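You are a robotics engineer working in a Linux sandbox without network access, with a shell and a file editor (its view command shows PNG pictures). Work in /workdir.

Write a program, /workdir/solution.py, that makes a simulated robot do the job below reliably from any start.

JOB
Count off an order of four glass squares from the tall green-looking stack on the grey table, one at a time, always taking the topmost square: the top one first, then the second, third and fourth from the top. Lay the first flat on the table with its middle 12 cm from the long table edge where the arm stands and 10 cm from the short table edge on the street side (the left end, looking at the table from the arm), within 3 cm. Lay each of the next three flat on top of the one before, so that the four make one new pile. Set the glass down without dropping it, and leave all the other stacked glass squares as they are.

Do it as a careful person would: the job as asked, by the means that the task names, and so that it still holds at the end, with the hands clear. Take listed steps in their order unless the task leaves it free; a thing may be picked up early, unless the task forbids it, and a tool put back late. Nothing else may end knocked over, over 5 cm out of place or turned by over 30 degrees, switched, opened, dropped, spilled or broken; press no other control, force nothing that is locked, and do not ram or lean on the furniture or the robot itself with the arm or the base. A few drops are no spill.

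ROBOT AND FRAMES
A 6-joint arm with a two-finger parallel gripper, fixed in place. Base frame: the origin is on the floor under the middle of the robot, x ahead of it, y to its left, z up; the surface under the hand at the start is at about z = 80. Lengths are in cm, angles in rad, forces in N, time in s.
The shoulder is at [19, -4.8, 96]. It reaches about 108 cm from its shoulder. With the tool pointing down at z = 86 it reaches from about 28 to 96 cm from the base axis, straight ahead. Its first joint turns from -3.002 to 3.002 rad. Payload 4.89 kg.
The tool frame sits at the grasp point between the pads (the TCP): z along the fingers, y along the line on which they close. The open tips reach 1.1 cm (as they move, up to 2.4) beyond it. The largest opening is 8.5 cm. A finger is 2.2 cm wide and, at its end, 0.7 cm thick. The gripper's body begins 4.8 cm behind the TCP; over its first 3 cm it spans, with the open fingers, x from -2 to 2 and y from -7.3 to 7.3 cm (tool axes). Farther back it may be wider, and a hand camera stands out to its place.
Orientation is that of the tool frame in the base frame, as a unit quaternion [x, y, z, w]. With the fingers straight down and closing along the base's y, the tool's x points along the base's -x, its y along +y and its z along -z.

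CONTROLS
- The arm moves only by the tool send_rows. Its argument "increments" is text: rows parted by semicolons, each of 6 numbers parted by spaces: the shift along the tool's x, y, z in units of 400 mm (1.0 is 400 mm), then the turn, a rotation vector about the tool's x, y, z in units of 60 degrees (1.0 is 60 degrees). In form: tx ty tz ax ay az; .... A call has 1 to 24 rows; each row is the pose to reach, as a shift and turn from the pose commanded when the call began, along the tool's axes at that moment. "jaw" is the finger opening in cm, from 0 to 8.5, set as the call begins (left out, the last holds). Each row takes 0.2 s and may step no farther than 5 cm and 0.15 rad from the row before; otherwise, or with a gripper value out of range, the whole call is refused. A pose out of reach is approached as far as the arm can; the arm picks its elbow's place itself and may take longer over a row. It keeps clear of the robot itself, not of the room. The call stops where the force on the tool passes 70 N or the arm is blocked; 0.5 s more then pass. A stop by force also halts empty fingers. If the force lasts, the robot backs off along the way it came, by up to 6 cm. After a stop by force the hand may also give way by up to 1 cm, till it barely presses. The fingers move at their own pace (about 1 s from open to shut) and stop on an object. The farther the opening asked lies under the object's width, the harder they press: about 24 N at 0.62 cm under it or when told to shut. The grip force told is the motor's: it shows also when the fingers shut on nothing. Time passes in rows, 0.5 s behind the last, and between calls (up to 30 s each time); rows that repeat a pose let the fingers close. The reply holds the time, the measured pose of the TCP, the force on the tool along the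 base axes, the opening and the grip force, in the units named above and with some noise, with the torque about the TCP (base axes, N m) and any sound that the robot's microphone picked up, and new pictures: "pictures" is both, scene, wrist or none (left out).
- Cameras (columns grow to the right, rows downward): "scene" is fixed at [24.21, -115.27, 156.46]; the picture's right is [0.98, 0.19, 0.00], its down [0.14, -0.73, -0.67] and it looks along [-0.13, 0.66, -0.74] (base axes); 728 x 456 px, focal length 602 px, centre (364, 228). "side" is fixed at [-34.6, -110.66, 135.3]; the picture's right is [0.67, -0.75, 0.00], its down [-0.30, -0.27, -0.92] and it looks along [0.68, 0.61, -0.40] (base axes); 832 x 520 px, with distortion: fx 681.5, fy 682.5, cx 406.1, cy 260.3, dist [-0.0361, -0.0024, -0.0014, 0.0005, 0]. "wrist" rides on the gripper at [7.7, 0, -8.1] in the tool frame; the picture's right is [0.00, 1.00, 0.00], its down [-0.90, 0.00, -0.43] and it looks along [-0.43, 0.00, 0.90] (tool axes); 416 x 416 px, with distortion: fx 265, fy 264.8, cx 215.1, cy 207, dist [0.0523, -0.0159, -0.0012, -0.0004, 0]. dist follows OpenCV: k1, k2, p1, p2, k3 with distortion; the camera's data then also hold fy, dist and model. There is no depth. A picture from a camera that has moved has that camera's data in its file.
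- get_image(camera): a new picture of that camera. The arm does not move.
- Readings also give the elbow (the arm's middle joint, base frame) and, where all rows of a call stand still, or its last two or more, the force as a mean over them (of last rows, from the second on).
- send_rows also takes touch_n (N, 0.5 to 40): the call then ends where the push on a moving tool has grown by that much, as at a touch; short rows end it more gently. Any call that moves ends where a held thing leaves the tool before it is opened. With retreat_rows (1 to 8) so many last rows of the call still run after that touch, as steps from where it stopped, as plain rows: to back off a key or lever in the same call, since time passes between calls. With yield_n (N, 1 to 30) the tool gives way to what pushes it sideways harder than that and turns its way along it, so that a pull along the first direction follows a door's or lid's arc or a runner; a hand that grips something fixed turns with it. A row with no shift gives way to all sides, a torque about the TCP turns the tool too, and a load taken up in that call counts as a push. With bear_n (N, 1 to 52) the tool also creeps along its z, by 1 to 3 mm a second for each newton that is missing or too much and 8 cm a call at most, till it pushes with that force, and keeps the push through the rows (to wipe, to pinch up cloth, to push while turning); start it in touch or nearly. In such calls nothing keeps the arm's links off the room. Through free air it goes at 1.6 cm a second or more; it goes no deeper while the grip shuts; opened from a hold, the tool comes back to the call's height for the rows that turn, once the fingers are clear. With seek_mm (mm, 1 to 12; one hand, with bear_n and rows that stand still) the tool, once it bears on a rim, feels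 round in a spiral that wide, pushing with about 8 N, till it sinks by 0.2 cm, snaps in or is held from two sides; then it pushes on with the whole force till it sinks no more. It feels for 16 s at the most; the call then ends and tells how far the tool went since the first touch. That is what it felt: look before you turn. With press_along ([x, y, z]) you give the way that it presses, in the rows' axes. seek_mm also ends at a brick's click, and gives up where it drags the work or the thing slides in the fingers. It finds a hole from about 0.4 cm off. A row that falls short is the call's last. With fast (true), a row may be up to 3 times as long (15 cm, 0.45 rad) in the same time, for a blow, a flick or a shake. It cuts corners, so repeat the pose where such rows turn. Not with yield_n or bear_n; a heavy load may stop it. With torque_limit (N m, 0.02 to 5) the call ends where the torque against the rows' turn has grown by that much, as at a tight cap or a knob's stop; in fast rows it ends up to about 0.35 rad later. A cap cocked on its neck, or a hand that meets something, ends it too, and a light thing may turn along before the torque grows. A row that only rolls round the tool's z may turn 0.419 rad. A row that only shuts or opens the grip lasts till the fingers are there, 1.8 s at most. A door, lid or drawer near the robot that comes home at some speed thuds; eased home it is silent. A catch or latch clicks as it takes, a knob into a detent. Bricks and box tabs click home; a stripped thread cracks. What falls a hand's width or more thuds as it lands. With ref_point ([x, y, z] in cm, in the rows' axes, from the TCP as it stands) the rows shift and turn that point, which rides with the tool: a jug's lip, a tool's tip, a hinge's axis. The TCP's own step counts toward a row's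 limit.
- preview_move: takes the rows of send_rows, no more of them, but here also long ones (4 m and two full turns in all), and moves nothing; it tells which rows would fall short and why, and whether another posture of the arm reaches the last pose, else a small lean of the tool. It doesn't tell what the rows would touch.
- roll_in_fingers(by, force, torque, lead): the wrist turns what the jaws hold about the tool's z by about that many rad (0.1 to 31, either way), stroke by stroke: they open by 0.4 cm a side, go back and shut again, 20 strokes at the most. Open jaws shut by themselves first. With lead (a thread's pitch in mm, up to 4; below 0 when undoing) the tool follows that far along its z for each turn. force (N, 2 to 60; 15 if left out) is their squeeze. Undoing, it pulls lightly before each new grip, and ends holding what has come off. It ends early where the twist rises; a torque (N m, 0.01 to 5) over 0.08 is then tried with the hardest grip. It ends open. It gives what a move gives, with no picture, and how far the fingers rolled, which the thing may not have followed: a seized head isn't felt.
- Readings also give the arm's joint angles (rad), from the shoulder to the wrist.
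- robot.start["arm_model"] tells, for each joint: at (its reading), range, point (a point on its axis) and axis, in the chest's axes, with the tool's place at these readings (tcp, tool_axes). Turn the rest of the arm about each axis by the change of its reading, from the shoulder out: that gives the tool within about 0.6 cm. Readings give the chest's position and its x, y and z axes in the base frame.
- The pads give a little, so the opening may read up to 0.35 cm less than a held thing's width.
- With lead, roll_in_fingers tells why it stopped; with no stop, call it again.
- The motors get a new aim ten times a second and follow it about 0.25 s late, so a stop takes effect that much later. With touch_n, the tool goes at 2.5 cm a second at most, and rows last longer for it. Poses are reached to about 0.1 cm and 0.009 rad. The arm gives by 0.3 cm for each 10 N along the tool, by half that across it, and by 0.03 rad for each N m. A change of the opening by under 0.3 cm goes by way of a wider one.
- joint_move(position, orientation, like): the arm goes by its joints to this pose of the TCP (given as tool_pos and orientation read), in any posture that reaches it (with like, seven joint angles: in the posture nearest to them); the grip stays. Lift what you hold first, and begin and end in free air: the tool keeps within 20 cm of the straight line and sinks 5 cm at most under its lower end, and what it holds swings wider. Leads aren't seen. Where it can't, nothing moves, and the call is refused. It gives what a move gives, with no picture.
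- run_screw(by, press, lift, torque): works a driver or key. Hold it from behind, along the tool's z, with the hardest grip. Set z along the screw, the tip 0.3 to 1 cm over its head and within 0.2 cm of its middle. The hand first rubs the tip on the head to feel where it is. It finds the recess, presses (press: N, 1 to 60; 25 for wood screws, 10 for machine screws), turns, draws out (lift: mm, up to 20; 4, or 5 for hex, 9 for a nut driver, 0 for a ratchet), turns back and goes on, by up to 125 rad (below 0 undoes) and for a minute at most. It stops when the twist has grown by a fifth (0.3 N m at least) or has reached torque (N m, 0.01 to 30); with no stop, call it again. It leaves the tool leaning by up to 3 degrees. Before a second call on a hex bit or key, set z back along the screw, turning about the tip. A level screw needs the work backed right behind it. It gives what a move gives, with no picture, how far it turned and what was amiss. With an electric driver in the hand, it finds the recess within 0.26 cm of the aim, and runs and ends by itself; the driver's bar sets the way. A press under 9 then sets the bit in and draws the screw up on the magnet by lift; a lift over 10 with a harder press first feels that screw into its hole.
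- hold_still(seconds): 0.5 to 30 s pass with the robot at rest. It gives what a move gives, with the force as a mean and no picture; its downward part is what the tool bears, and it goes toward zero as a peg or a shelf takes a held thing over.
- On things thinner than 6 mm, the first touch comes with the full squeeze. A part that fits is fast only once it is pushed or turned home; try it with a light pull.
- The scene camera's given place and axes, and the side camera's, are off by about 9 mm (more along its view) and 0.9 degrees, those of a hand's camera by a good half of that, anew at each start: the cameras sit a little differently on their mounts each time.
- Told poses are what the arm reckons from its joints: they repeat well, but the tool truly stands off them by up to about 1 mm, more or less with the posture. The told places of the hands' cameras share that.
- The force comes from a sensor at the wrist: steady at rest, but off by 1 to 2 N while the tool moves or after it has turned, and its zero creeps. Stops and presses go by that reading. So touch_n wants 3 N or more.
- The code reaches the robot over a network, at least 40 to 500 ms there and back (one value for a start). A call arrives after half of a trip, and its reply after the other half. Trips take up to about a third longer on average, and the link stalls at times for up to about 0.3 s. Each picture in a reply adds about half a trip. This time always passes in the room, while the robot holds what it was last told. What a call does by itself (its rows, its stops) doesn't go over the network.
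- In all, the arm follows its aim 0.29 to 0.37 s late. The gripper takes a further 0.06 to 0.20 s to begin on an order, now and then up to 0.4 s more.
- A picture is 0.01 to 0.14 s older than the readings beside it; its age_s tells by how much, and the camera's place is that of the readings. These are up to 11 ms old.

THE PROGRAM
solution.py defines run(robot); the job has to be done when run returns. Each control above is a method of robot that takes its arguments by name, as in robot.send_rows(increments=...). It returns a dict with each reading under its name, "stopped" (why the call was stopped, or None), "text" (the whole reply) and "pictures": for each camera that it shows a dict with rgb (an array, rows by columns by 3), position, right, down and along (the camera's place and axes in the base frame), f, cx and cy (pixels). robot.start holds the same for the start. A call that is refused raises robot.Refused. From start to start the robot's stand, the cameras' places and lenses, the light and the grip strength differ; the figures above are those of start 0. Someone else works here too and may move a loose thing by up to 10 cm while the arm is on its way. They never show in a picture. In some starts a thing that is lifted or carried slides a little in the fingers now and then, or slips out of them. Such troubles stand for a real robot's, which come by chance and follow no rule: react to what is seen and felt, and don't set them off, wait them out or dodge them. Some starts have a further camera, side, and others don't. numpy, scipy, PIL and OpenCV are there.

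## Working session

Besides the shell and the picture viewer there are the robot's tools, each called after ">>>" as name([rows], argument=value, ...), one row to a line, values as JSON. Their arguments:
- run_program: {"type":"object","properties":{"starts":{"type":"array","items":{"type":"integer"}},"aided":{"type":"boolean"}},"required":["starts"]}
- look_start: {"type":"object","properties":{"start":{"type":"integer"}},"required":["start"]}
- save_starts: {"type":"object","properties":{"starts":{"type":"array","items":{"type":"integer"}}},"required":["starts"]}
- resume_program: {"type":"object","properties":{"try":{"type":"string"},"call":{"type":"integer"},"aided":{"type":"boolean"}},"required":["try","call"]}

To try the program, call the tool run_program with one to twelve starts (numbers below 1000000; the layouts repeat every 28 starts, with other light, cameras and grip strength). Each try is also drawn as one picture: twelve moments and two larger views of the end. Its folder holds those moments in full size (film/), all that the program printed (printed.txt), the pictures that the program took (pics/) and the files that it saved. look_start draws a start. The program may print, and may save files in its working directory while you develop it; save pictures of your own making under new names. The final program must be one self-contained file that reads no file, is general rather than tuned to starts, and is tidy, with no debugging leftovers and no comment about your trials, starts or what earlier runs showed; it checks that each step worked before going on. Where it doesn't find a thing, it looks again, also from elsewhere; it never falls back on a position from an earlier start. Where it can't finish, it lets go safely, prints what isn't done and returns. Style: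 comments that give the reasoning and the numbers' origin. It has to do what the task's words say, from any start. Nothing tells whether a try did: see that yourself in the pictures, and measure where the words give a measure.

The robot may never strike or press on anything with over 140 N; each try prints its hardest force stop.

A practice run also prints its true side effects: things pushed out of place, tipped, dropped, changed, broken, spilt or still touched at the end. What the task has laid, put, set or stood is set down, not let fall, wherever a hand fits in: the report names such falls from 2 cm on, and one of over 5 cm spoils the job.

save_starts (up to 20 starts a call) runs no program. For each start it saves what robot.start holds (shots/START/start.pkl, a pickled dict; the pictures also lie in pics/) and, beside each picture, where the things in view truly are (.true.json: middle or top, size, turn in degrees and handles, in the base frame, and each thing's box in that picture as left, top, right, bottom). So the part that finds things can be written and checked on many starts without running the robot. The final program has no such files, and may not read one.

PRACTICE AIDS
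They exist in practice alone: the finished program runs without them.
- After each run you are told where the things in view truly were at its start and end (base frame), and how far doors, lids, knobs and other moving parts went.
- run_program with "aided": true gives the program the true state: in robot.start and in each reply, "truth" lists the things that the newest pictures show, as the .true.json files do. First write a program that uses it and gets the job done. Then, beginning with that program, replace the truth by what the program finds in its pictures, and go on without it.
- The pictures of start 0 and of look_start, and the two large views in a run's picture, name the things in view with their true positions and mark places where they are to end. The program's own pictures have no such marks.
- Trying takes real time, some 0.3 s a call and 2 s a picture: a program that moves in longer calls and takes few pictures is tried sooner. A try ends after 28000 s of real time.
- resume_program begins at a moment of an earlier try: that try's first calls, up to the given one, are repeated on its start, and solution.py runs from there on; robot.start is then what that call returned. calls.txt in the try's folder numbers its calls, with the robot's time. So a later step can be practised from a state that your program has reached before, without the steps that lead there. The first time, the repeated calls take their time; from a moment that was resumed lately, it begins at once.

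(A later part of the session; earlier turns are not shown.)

View /workdir/m_scene.png

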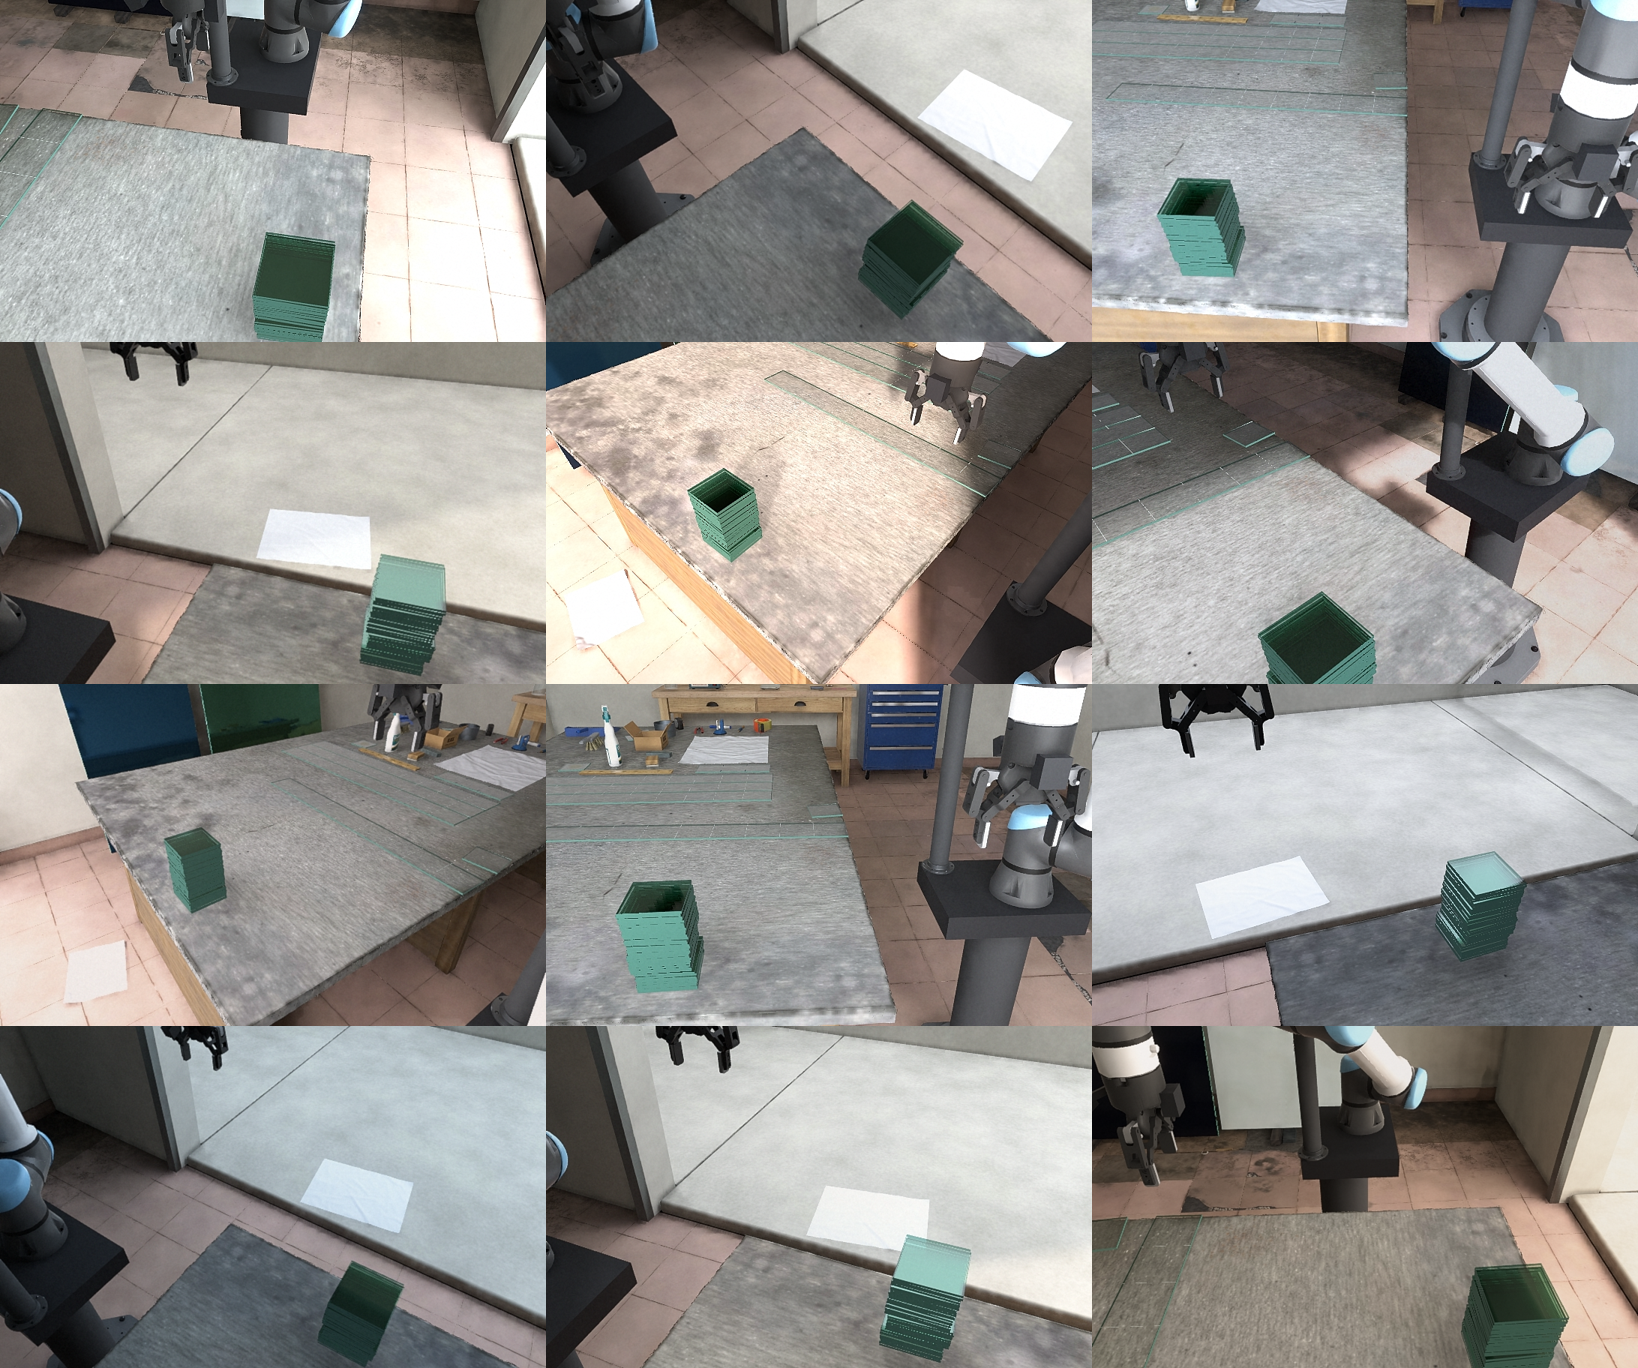

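View /workdir/m_wrist.png

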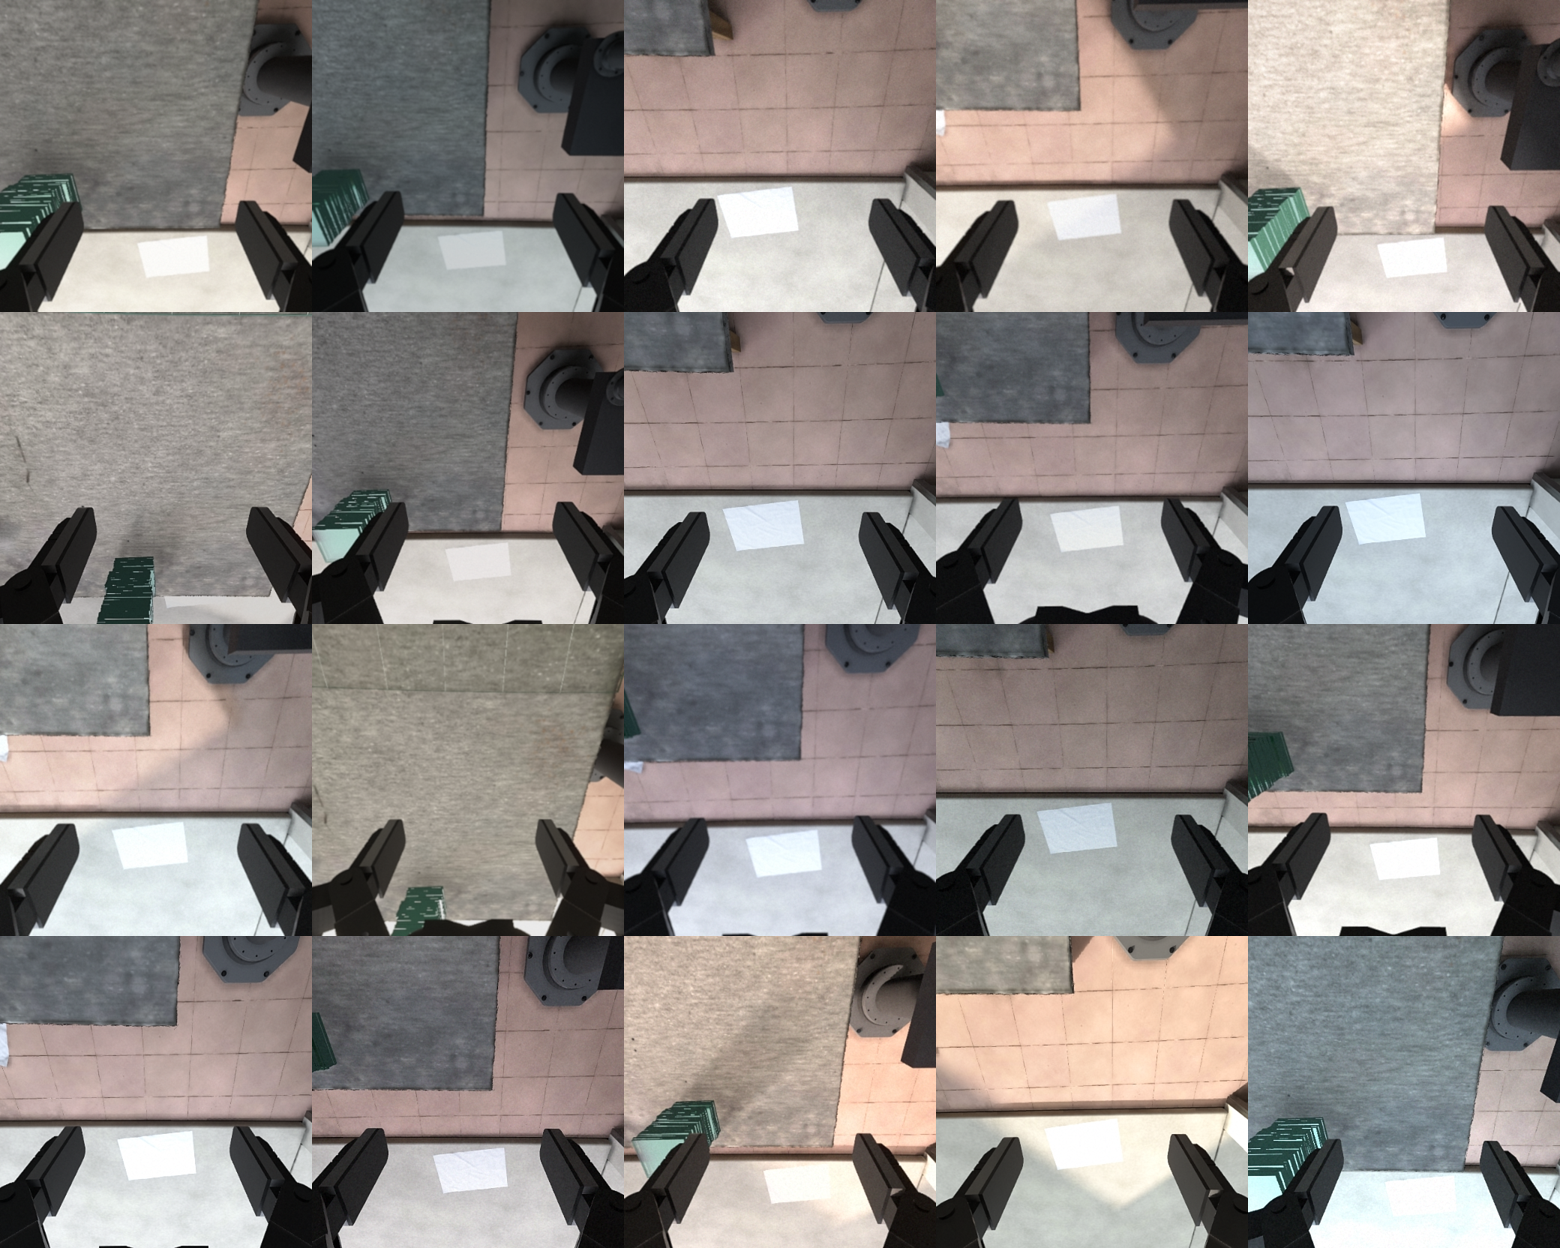

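View /workdir/m_side.png

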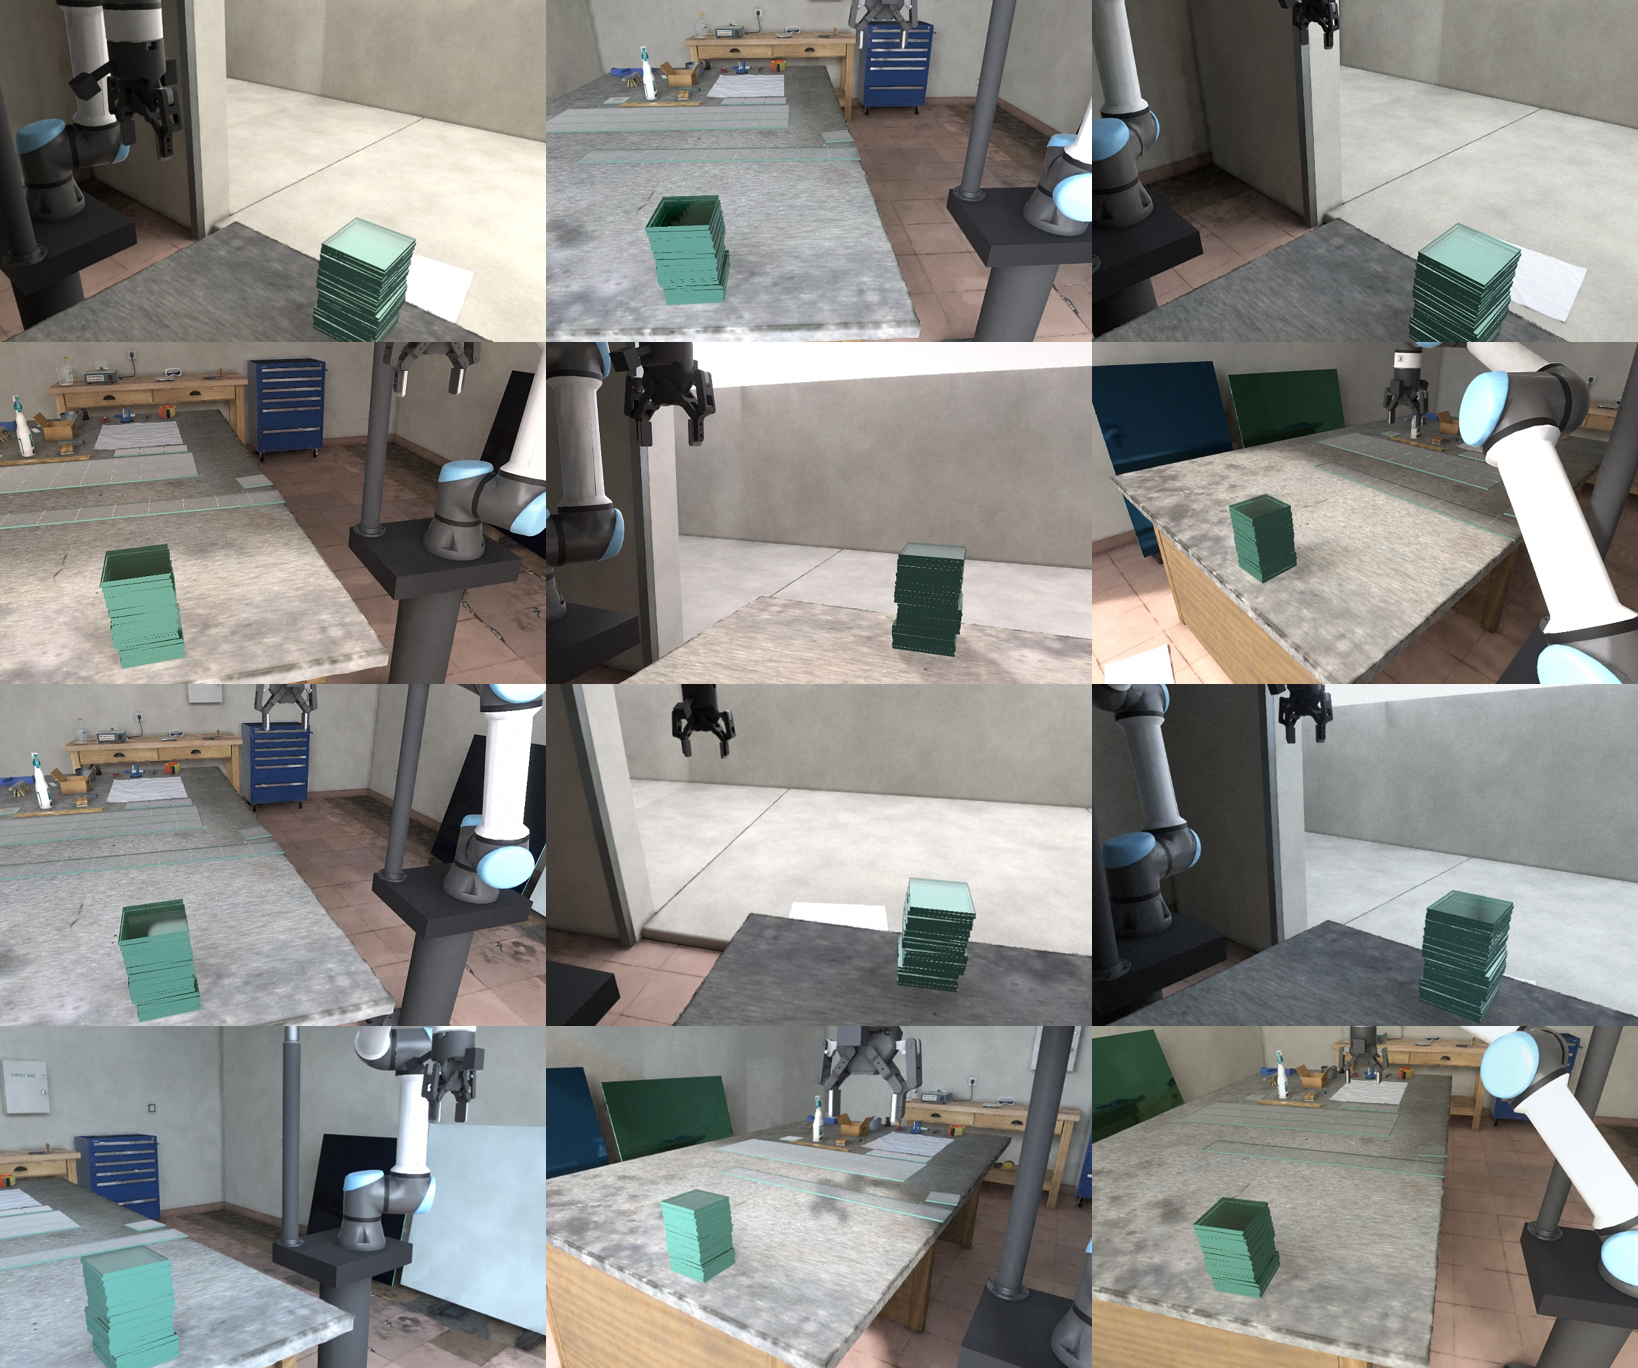

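```bash
cd /workdir; mkdir -p dev; cat > dev/kin.py <<'E'
import pickle,numpy as np
from scipy.spatial.transform import Rotation as Ro
from scipy.optimize import least_squares
M=pickle.load(open('/workdir/shots/0/start.pkl','rb'))['arm_model']
at=np.array(M['at']);P=np.array(M['point'])+[0,0,96];A=np.array(M['axis']);rng=np.array(M['range'])
def fk(q):
    R=np.eye(3);t=np.zeros(3);pts=[];ax=[]
    for i in range(7):
        pts.append(R@P[i]+t);ax.append(R@A[i])
        r=Ro.from_rotvec(A[i]*(q[i]-at[i])).as_matrix()
        t=t+R@(P[i]-r@P[i]);R=R@r
    return R@(np.array(M['tcp'])+[0,0,96])+t,R@np.array(M['tool_axes']).T,np.array(pts),np.array(ax)
def ik(p,R,q0):
    def f(x):
        q=np.insert(x,2,0);a,b,_,_=fk(q)
        return np.r_[a-p,30*Ro.from_matrix(b@R.T).as_rotvec()]
    r=least_squares(f,np.delete(q0,2));return np.insert(r.x,2,0),np.abs(r.fun).max()
def ori(pitch,head=-90,s=1):
    # pitch: below horizontal
    p=np.radians(pitch);h=np.radians(head);d=np.array([np.cos(h),np.sin(h),0]);u=np.array([0,0,1.])
    z=d*np.cos(p)-u*np.sin(p);y=s*(d*np.sin(p)+u*np.cos(p));return np.c_[np.cross(y,z),y,z]
if __name__=='__main__':
  np.set_printoptions(precision=2,suppress=True,linewidth=200)
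  for s in (1,-1):
   for dx,dy in ((-5,0),(0,-5),(0,5),(5,0)):
    q=at.copy();print('s',s,dx,dy)
    for n,p,pi in (('look',(26.6,-70,115),90),('hook',(26.6,-88.5,99.5),60),('mid',(26.6,-72,105),30),('pre',(26.6,-69,97.3),0),('grip',(26.6,-74,97.3),0),('lay',(29,-47,84),22),('ramp',(29,-48,85),50)):
        q,e=ik(np.array(p)+[dx,dy,0],ori(pi,s=s),q);_,_,pts,ax=fk(q)
        print(n,q,round(e,2),'w1',pts[4],'w2',pts[5])
    if s==-1: break
E
python3 dev/kin.py
```

```text
s 1 -5 0
look [-1.54  0.54  0.    0.86  1.4   1.57 -4.68] 0.0 w1 [  8.59 -60.4  139.21] w2 [ 21.28 -60.01 139.21]
hook [-1.54  0.79  0.    1.04  2.36  1.59 -4.69] 0.0 w1 [  8.65 -68.11 115.47] w2 [ 21.35 -67.74 115.47]
mid [-1.53  0.43  0.    1.88  3.35  1.61 -4.69] 0.0 w1 [  8.69 -46.58 108.45] w2 [ 21.38 -46.04 108.45]
pre [-1.52  0.85  0.    1.94  4.36  1.62 -4.71] 0.0 w1 [  8.91 -45.41  87.3 ] w2 [ 21.59 -44.79  87.3 ]
grip [-1.53  0.9   0.    1.79  4.26  1.61 -4.71] 0.0 w1 [  8.91 -50.35  87.3 ] w2 [ 21.59 -49.79  87.3 ]
lay [-1.39  0.92  0.    2.49  4.59  1.73 -4.65] 0.0 w1 [ 10.83 -23.05  83.82] w2 [ 23.33 -20.82  83.82]
ramp [-1.43  0.41  0.    2.47  3.57  1.66 -4.61] 0.0 w1 [ 10.36 -26.56  97.15] w2 [ 22.94 -24.82  97.15]
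s 1 0 -5
look [-1.48  0.77  0.    0.48  1.24  1.57 -4.62] 0.0 w1 [ 13.   -66.25 139.21] w2 [ 25.65 -65.05 139.21]
hook [-1.48  0.98  0.    0.7   2.2   1.61 -4.64] 0.0 w1 [ 13.19 -73.87 115.48] w2 [ 25.84 -72.76 115.48]
mid [-1.45  0.55  0.    1.68  3.27  1.68 -4.65] 0.0 w1 [ 13.36 -52.64 108.46] w2 [ 25.96 -51.05 108.46]
pre [-1.43  0.92  0.    1.73  4.22  1.71 -4.71] 0.0 w1 [ 14.02 -51.58  87.3 ] w2 [ 26.59 -49.79  87.3 ]
grip [-1.44  0.97  0.    1.58  4.12  1.7  -4.71] 0.0 w1 [ 14.   -56.42  87.3 ] w2 [ 26.59 -54.79  87.3 ]
lay [-1.28  0.88  0.    2.3   4.36  1.84 -4.6 ] 0.0 w1 [ 15.71 -29.53  83.86] w2 [ 27.86 -25.83  83.86]
ramp [-1.33  0.48  0.    2.28  3.45  1.72 -4.53] 0.0 w1 [ 14.81 -32.94  97.23] w2 [ 27.14 -29.91  97.23]
s 1 0 5
look [-1.46  0.44  0.    1.02  1.45  1.57 -4.6 ] 0.0 w1 [ 12.88 -56.44 139.21] w2 [ 25.51 -55.06 139.21]
hook [-1.47  0.7   0.    1.21  2.43  1.62 -4.63] 0.0 w1 [ 13.1  -64.03 115.48] w2 [ 25.73 -62.77 115.48]
mid [-1.42  0.37  0.    1.97  3.38  1.7  -4.64] 0.0 w1 [ 13.28 -42.97 108.47] w2 [ 25.83 -41.05 108.47]
pre [-1.4   0.83  0.    2.02  4.42  1.74 -4.71] 0.0 w1 [ 14.09 -41.99  87.3 ] w2 [ 26.59 -39.79  87.3 ]
grip [-1.42  0.87  0.    1.88  4.32  1.73 -4.71] 0.0 w1 [ 14.05 -46.76  87.3 ] w2 [ 26.59 -44.79  87.3 ]
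lay [-1.16  0.93  0.    2.5   4.58  1.95 -4.55] 0.0 w1 [ 15.74 -20.87  83.92] w2 [ 27.4  -15.86  83.91]
ramp [-1.26  0.39  0.    2.51  3.57  1.77 -4.47] 0.0 w1 [ 14.5  -23.93  97.31] w2 [ 26.58 -20.01  97.31]
s 1 5 0
look [-1.4   0.63  0.    0.71  1.34  1.57 -4.54] 0.0 w1 [ 17.39 -62.29 139.21] w2 [ 29.9  -60.14 139.21]
hook [-1.41  0.87  0.    0.91  2.29  1.65 -4.58] 0.0 w1 [ 17.7  -69.79 115.51] w2 [ 30.24 -67.82 115.51]
mid [-1.34  0.49  0.    1.77  3.3   1.77 -4.6 ] 0.0 w1 [ 18.07 -48.94 108.5 ] w2 [ 30.44 -46.07 108.5 ]
pre [-1.31  0.89  0.    1.81  4.27  1.83 -4.71] 0.0 w1 [ 19.31 -48.01  87.3 ] w2 [ 31.59 -44.79  87.3 ]
grip [-1.34  0.94  0.    1.66  4.18  1.8  -4.71] 0.0 w1 [ 19.24 -52.73  87.3 ] w2 [ 31.59 -49.79  87.3 ]
lay [-1.09  0.88  0.    2.32  4.34  2.02 -4.52] 0.0 w1 [ 20.82 -26.78  83.97] w2 [ 32.07 -20.88  83.97]
ramp [-1.18  0.46  0.    2.32  3.44  1.82 -4.4 ] 0.0 w1 [ 19.23 -30.02  97.42] w2 [ 30.96 -25.14  97.42]
s -1 -5 0
look [-1.54  0.54  0.    0.86  1.4   1.57 -1.54] 0.0 w1 [  8.6  -60.41 139.21] w2 [ 21.29 -60.01 139.21]
hook [-1.54  0.79  0.    1.04  2.36  1.59 -1.55] 0.0 w1 [  8.66 -68.11 115.47] w2 [ 21.35 -67.74 115.47]
mid [-1.53  0.43  0.    1.88  3.35  1.61 -1.55] 0.0 w1 [  8.7  -46.58 108.45] w2 [ 21.39 -46.04 108.45]
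pre [-1.52  0.85  0.    1.94  4.36  1.62 -1.57] 0.0 w1 [  8.92 -45.41  87.3 ] w2 [ 21.6  -44.79  87.3 ]
grip [-1.53  0.9   0.    1.79  4.26  1.61 -1.57] 0.0 w1 [  8.92 -50.35  87.3 ] w2 [ 21.6  -49.79  87.3 ]
lay [-1.39  0.92  0.    2.49  4.59  1.73 -1.5 ] 0.0 w1 [ 10.83 -23.05  83.82] w2 [ 23.33 -20.82  83.82]
ramp [-1.43  0.41  0.    2.47  3.57  1.66 -1.47] 0.0 w1 [ 10.37 -26.56  97.15] w2 [ 22.95 -24.82  97.15]
```

```bash
cd /workdir; cat > dev/lib0.py <<'E'
import numpy as np, pickle
from scipy.spatial.transform import Rotation
UP=np.array([0,0,1.])
def ori(pitch,head=-90,s=-1):
    p=np.radians(pitch);h=np.radians(head);d=np.array([np.cos(h),np.sin(h),0])
    z=d*np.cos(p)-UP*np.sin(p);y=s*(d*np.sin(p)+UP*np.cos(p));return np.c_[np.cross(y,z),y,z]
class Arm:
    def __init__(s,robot):
        s.robot=robot;s.log=[];s.take(robot.start)
    def take(s,r):
        s.r=r;s.p=np.array(r['tool_pos']);s.R=Rotation.from_quat(r['orientation']).as_matrix();s.log.append(r);return r
    def send(s,poses,**k):
        rows=[np.r_[s.R.T@(p-s.p)/40,Rotation.from_matrix(s.R.T@R).as_rotvec()/(np.pi/3)] for p,R in poses]
        return s.take(s.robot.send_rows(increments=';'.join(' '.join('%.6f'%v for v in r) for r in rows),**k))
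    def move(s,p,R=None,step=3.,turn=.12,hold=0,pictures=None,**k):
        p=np.array(p,float);R=s.R if R is None else R
        p0,R0=s.p,s.R;w=Rotation.from_matrix(R@R0.T).as_rotvec()
        n=int(max(1,np.ceil(np.linalg.norm(p-p0)/step),np.ceil(np.linalg.norm(w)/turn)))
        P=[(p0+(p-p0)*t,Rotation.from_rotvec(w*t).as_matrix()@R0) for t in np.arange(1,n+1)/n]+[(p,R)]*hold
        for i in range(0,len(P),24):
            if i+24>=len(P) and pictures: k['pictures']=pictures
            r=s.send(P[i:i+24],**k)
            if r['stopped']: break
        return r
    def say(s,n,full=False,truth=0):
        r=s.r
        if full: print('==',n,'\n',r['text'],list(r))
        else: print('==',n,'t',r['time_s'],r['tool_pos'],'pitch %.1f'%np.degrees(np.arcsin(-s.R[2,2])),'F',r['contact_force'],'M',r['moment'],'w',r['grip_width'],r['finger_force'],r['stopped'] or '')
        if truth:
            for t in [t for t in r.get('truth',[]) if 'centre' in t][:truth]: print('     ',t['name'][:8],t['centre'],t['yaw'],t.get('tilt'),t['foot_top_z'])
    def dump(s): pickle.dump(s.log,open('log.pkl','wb'))
E
cat > dev/exp1.py <<'E'
def run(robot):
    a=Arm(robot)
    try: main(a,robot)
    finally: a.dump()
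def main(a,robot):
    T=robot.start['truth']
    T=T['things'] if isinstance(T,dict) else T
    c=np.array([t for t in T if t['name'].startswith('top')][0]['centre'])
    g=np.array([t for t in T if 'corner' in t['name']][0]['top'])+[3,4,0]
    a.move(g+[-3,0,32],ori(90),pictures='wrist');a.say('goal look',True)
    a.move(c+[-3,12,18],ori(65),pictures='wrist');a.say('look',truth=3)
    a.move(c+[-3,5,9],ori(65),pictures='wrist');a.say('look2')
    R=ori(60); tip=R@[0,0.7,2.4]
    a.move(c+[0,-3.5,1.2]-tip,R,jaw=0,hold=2);a.say('above',True)
    a.move(a.p-[0,0,1.4],R,step=.06,touch_n=3,pictures='both');a.say('touch',True,truth=3)
    zt=a.p[2]
    a.take(robot.hold_still(seconds=1));a.say('hold')
    a.move(a.p+[0,0,1],R);a.say('up')
    p=c+[0,-5.45-1.2,0]-tip;p[2]=zt+1
    a.move(p,R);p[2]=zt-.27
    a.move(p,R,step=.5,hold=1);a.say('behind')
    a.move(p+[0,4,0],R,step=.25,touch_n=6,pictures='both');a.say('pulled',truth=5)
    robot.get_image(camera='side')
    a.move(a.p+[0,-.5,0],R);a.move(a.p+[0,0,4],R)
    e=c+[0,3+5.45,0]
    a.move(e+[0,7,6],ori(25),jaw=4,pictures='wrist');a.say('mid',truth=2)
    R=ori(5)
    a.move(e+[0,5,1],R,pictures='both');a.say('pre')
    a.move(e+[0,0.2,.7],R,step=.5,touch_n=5,pictures='both');a.say('in',truth=2)
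    a.move(a.p,R,jaw=0,hold=4,pictures='both');a.say('shut',True,truth=3)
    robot.get_image(camera='side')
    a.move(a.p+[0,0,3],R,step=.5,hold=3,pictures='both');a.say('lift',True,truth=3)
    R=ori(22)
    a.move(g+[0,4,18],R,step=2,pictures='both');a.say('over',truth=2)
    far=R@[0,.25,11.1]
    a.move(g+[0,-5.45,1.5]-far,R,step=1.5,touch_n=6,pictures='both');a.say('low',truth=2)
    robot.get_image(camera='side')
    a.move(a.p-[0,0,1.6],R,step=.1,touch_n=3,pictures='both');a.say('down',truth=2)
    a.move(a.p,R,hold=3);a.say('down')
E
cat dev/lib0.py dev/exp1.py > solution.py
```

```text
(no output)
```

>>> run_program(starts=[7], aided=true)

```text
start 7: the program ran to its end; ended at 58 s after 24 calls; force stops 0; side effects: stack is still touched; picture: runs/003_start7/film.png
truly, at the start (base frame, cm): top square of the stack middle [31.6, -82.5, 97.3], turned -179.0 degrees; cutting table street corner top [31.0, -56.0, 80.0], turned 180.0 degrees; stacked glass square middle [31.5, -82.7, 96.8], turned -180.0 degrees; stacked glass square middle [31.7, -82.4, 96.3], turned -180.0 degrees; stacked glass square middle [31.6, -82.4, 95.8], turned 180.0 degrees
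truly, at the end (base frame, cm): top square of the stack middle [33.8, -52.8, 82.3], turned -178.0 degrees; cutting table street corner top [31.0, -56.0, 80.0], turned 180.0 degrees; stacked glass square middle [31.5, -82.2, 96.8], turned -180.0 degrees; stacked glass square middle [31.6, -82.0, 96.3], turned -180.0 degrees; stacked glass square middle [31.6, -82.0, 95.8], turned 180.0 degrees; stacked glass square middle [31.6, -81.6, 83.6], turned -177.0 degrees; stacked glass square middle [31.8, -81.6, 83.1], turned -179.0 degrees; stacked glass square middle [31.6, -81.6, 82.6], turned -178.0 degrees; stacked glass square middle [31.6, -81.7, 84.1], turned -179.0 degrees; stacked glass square middle [31.6, -81.7, 82.2], turned -177.0 degrees; stacked glass square middle [31.7, -81.8, 81.7], turned -177.0 degrees; stacked glass square middle [31.7, -81.7, 80.7], turned -178.0 degrees; stacked glass square middle [31.6, -81.9, 81.2], turned -178.0 degrees; stacked glass square middle [31.6, -81.8, 80.2], turned -178.0 degrees; stacked glass square middle [31.5, -81.8, 88.9], turned -179.0 degrees; stacked glass square middle [31.5, -81.8, 89.9], turned -179.0 degrees
er_force: 23.2
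joint angles: [-1.337, 0.876, 0.0, 1.705, 4.072, 1.801, -1.548]
elbow: [14.22, -31.61, 123.21]
joints allow a turn about the tool's z of: [4.538, -1.396]
chest position: [0.01, -0.0, 96.0]
chest axes: [[1.0, 0.0, 0.0], [0.0, 1.0, 0.0], [0.0, 0.0, 1.0]] ['stopped', 'text', 'time_s', 'tool_pos', 'orientation', 'contact_force', 'mean force', 'moment', 'grip_width', 'finger_force', 'joint angles', 'elbow', "joints allow a turn about the tool's z of", 'chest position', 'chest axes', 'truth', 'pictures']
      top squa [31.5, -79.8, 97.6] -178.0 3 [97.0, 98.2]
      stacked  [31.5, -82.3, 96.8] -180.0 0 [96.5, 97.1]
      stacked  [31.7, -82.0, 96.3] -180.0 0 [96.0, 96.6]
== lift 
 time_s: 40.6
tool_pos: [31.65, -73.86, 100.99]
orientation: [0.0, 0.739, -0.674, -0.004]
contact_force: [-0.7, 0.5, -2.9]
mean force: [-0.75, 0.2, -2.29]
moment: [-0.13, -0.01, 0.11]
grip_width: 0.49
finger_force: 23.0
joint angles: [-1.335, 0.812, 0.0, 1.714, 4.0, 1.812, -1.552]
elbow: [13.9, -29.8, 125.29]
joints allow a turn about the tool's z of: [4.538, -1.396]
chest position: [0.01, -0.0, 96.0]
chest axes: [[1.0, 0.0, 0.0], [0.0, 1.0, 0.0], [0.0, 0.0, 1.0]] ['stopped', 'text', 'time_s', 'tool_pos', 'orientation', 'contact_force', 'mean force', 'moment', 'grip_width', 'finger_force', 'joint angles', 'elbow', "joints allow a turn about the tool's z of", 'chest position', 'chest axes', 'truth', 'pictures']
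      top squa [31.5, -79.9, 100.4] -179.0 5 [99.7, 101.2]
      stacked  [31.5, -82.2, 96.8] -180.0 0 [96.5, 97.1]
      stacked  [31.6, -82.0, 96.3] -180.0 0 [96.0, 96.6]
== over t 44.6 [33.93, -48.02, 97.96] pitch 21.8 F [-0.6, -0.9, -3.2] M [-0.13, -0.03, 0.09] w 0.49 23.4 
      top squa [33.9, -53.6, 95.7] -178.0 22 [93.4, 98.1]
      stacked  [31.5, -82.2, 96.8] -180.0 0 [96.5, 97.1]
== low t 50.5 [33.96, -47.17, 85.92] pitch 22.2 F [-0.2, -0.4, -1.2] M [0.13, -0.01, 0.04] w 0.49 22.8 
      top squa [33.9, -52.7, 83.6] -178.0 22 [81.3, 86.0]
      stacked  [31.5, -82.2, 96.8] -180.0 0 [96.5, 97.1]
== down t 55.6 [33.97, -47.15, 84.38] pitch 21.4 F [0.5, 0.6, 0.1] M [0.02, 0.05, -0.05] w 0.49 22.8 stopped in row 16: the force on the tool changed by as much as was asked; the commanded pose now lies on the row's line, as far along as the tool got
      top squa [33.8, -52.8, 82.2] -178.0 21 [80.0, 84.4]
      stacked  [31.5, -82.2, 96.8] -180.0 0 [96.5, 97.1]
== down t 57.5 [33.93, -47.2, 84.5] pitch 22.2 F [-0.4, 0.7, 1.3] M [-0.27, 0.17, -0.01] w 0.53 22.7
```

```bash
cd /workdir; ls runs/003_start7 runs/003_start7/pics | grep -v json | tr '\n' ' '; grep -v -E "^(chest|elbow|joint|orient)" runs/003_start7/printed.txt | cut -c1-220 | head -70
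```

```text
runs/003_start7: calls.txt film film.png log.pkl pics printed.txt solution.py  runs/003_start7/pics: 000_scene.png 000_side.png 000_wrist.png 001_wrist.png 002_wrist.png 004_wrist.png 006_scene.png 006_wrist.png 012_scene.png 012_wrist.png 013_side.png 016_wrist.png 018_scene.png 018_wrist.png 019_scene.png 019_wrist.png 020_scene.png 020_wrist.png 021_side.png 022_scene.png 022_wrist.png 023_scene.png 023_wrist.png 024_scene.png 024_wrist.png 025_side.png 026_scene.png 026_wrist.png == goal look 
 time_s: 3.0
tool_pos: [30.98, -51.99, 112.06]
contact_force: [0.4, 0.0, 0.0]
moment: [0.0, 0.06, -0.01]
grip_width: 8.5
finger_force: 0.0
== look t 5.4 [28.64, -70.56, 115.29] pitch 65.0 F [1.2, 1.4, 1.4] M [-0.08, 0.15, -0.09] w 8.5 0.1 
      top squa [31.6, -82.5, 97.3] -179.0 1 [97.0, 97.6]
      stacked  [31.5, -82.7, 96.8] -180.0 1 [96.5, 97.1]
      stacked  [31.7, -82.4, 96.3] -180.0 1 [96.0, 96.6]
== look2 t 7.2 [28.54, -77.52, 106.36] pitch 65.0 F [1.8, 2.0, 1.2] M [-0.17, 0.24, -0.12] w 8.5 0.1 
== above 
 time_s: 9.5
tool_pos: [31.58, -85.43, 100.94]
contact_force: [1.5, 1.6, 1.5]
mean force: [1.54, 1.52, 1.62]
moment: [-0.08, 0.18, -0.14]
grip_width: 0.0
finger_force: 16.6
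== touch 
 time_s: 14.9
tool_pos: [31.59, -85.4, 99.84]
contact_force: [-0.1, 0.5, 1.3]
moment: [-0.07, 0.0, 0.0]
grip_width: 0.0
finger_force: 17.2
stopped in row 24: the force on the tool changed by as much as was asked; the commanded pose now lies on the row's line, as far along as the tool got ['stopped', 'text', 'time_s', 'tool_pos', 'orientation', 'contact_forc
      top squa [31.6, -82.5, 97.3] -179.0 1 [96.9, 97.6]
      stacked  [31.5, -82.7, 96.8] -180.0 1 [96.5, 97.1]
      stacked  [31.7, -82.4, 96.3] -180.0 1 [96.0, 96.6]
== hold t 16.9 [31.59, -85.4, 99.84] pitch 60.2 F [-0.3, 0.5, 1.1] M [-0.11, -0.03, 0.01] w 0.0 16.4 
== up t 18.0 [31.59, -85.37, 100.79] pitch 60.2 F [0.1, 0.0, -0.2] M [-0.02, 0.0, -0.01] w 0.0 16.9 
== behind t 21.0 [31.61, -88.51, 99.55] pitch 60.1 F [-0.3, 0.2, -0.3] M [-0.04, -0.03, 0.01] w 0.0 16.2 
== pulled t 25.1 [31.63, -84.62, 99.59] pitch 60.0 F [0.4, -0.5, 2.6] M [-0.05, 0.06, -0.05] w 0.0 16.5 
      top squa [31.5, -79.7, 97.3] -178.0 0 [97.0, 97.6]
      stacked  [31.5, -82.1, 96.8] -180.0 0 [96.5, 97.1]
      stacked  [31.7, -81.9, 96.3] -180.0 0 [96.0, 96.6]
      stacked  [31.6, -81.9, 95.8] 180.0 0 [95.5, 96.1]
      stacked  [31.4, -81.9, 95.3] -179.0 0 [95.0, 95.6]
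== mid t 30.4 [31.52, -67.0, 103.36] pitch 25.2 F [2.1, 2.6, 1.0] M [-0.02, 0.12, -0.31] w 3.99 0.1 
      top squa [31.5, -79.8, 97.3] -178.0 0 [97.0, 97.6]
      stacked  [31.5, -82.3, 96.8] -180.0 0 [96.5, 97.1]
== pre t 32.0 [31.62, -69.12, 98.35] pitch 5.3 F [2.3, 3.5, 2.6] M [0.35, 0.02, -0.37] w 3.99 0.0 
== in t 35.2 [31.62, -73.86, 98.0] pitch 4.9 F [-0.1, 0.4, -0.9] M [-0.12, 0.0, 0.0] w 3.99 0.1 
      top squa [31.5, -79.8, 97.3] -178.0 0 [97.0, 97.6]
      stacked  [31.5, -82.3, 96.8] -180.0 0 [96.5, 97.1]
== shut 
 time_s: 37.3
tool_pos: [31.61, -73.85, 98.03]
contact_force: [-0.9, 0.7, -0.2]
mean force: [-0.58, 0.63, -0.15]
moment: [-0.25, 0.03, 0.02]
grip_width: 0.53
finger_force: 23.2
      top squa [31.5, -79.8, 97.6] -178.0 3 [97.0, 98.2]
      stacked  [31.5, -82.3, 96.8] -180.0 0 [96.5, 97.1]
      stacked  [31.7, -82.0, 96.3] -180.0 0 [96.0, 96.6]
== lift 
 time_s: 40.6
tool_pos: [31.65, -73.86, 100.99]
contact_force: [-0.7, 0.5, -2.9]
mean force: [-0.75, 0.2, -2.29]
moment: [-0.13, -0.01, 0.11]
grip_width: 0.49
finger_force: 23.0
      top squa [31.5, -79.9, 100.4] -179.0 5 [99.7, 101.2]
      stacked  [31.5, -82.2, 96.8] -180.0 0 [96.5, 97.1]
      stacked  [31.6, -82.0, 96.3] -180.0 0 [96.0, 96.6]
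== over t 44.6 [33.93, -48.02, 97.96] pitch 21.8 F [-0.6, -0.9, -3.2] M [-0.13, -0.03, 0.09] w 0.49 23.4 
```

View /workdir/runs/003_start7/film.png

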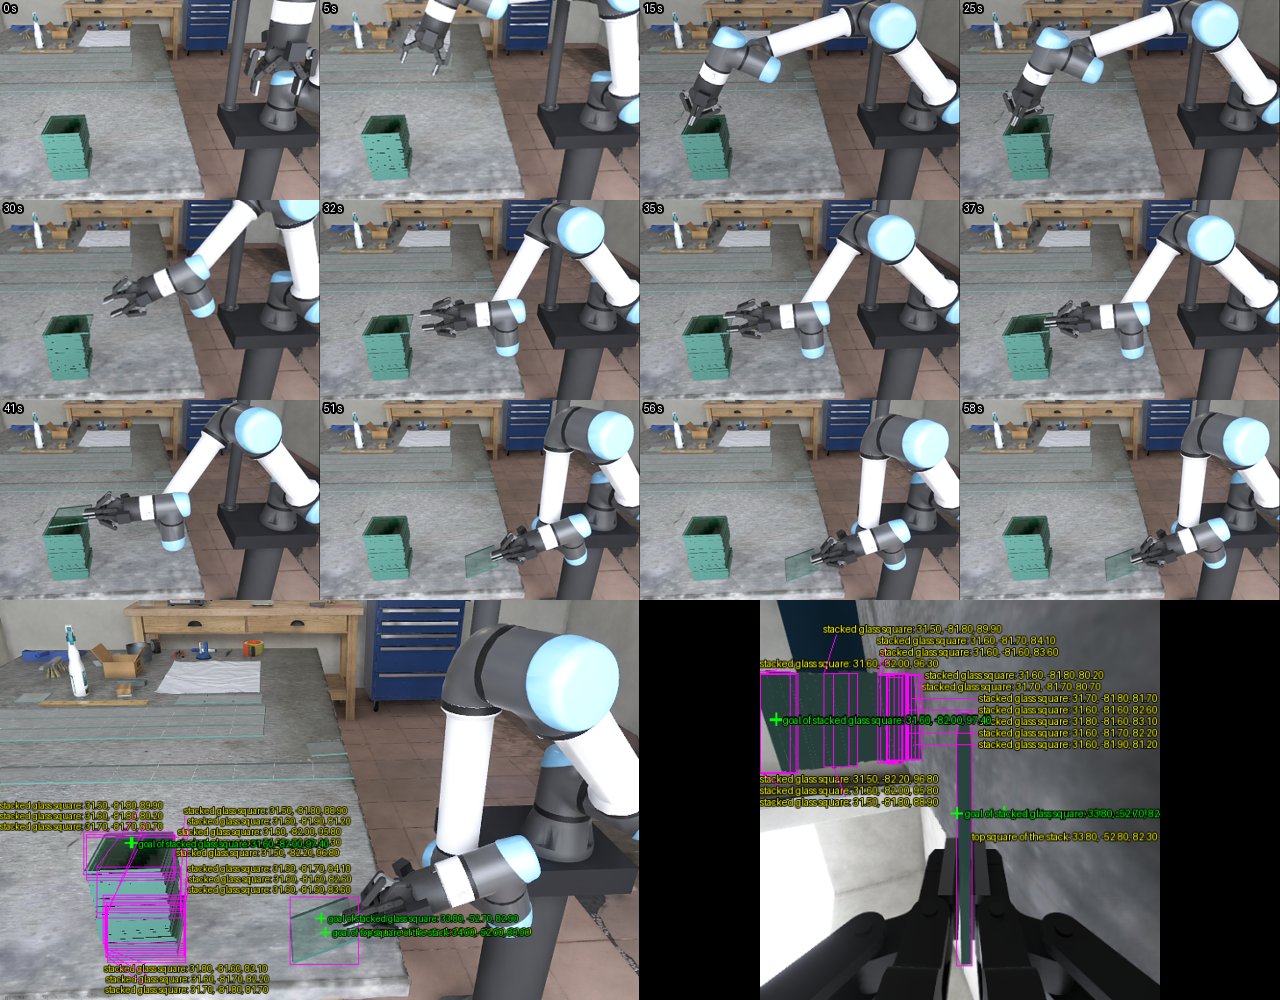

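```bash
cd /workdir; cat > dev/mont.py <<'E'
import sys
from PIL import Image
out,n,sc=sys.argv[1],int(sys.argv[2]),float(sys.argv[3]);fs=sys.argv[4:]
ims=[Image.open(f).convert('RGB') for f in fs];w,h=[int(v*sc) for v in ims[0].size]
m=Image.new('RGB',(w*n,h*((len(ims)+n-1)//n)))
for i,im in enumerate(ims): m.paste(im.resize((w,h),Image.LANCZOS),((i%n)*w,(i//n)*h))
m.save(out)
E
cd runs/003_start7/pics; python3 /workdir/dev/mont.py /workdir/m.png 4 1 001_wrist.png 002_wrist.png 004_wrist.png 012_wrist.png 016_wrist.png 019_wrist.png 022_wrist.png 024_wrist.png
```

```text
(no output)
```

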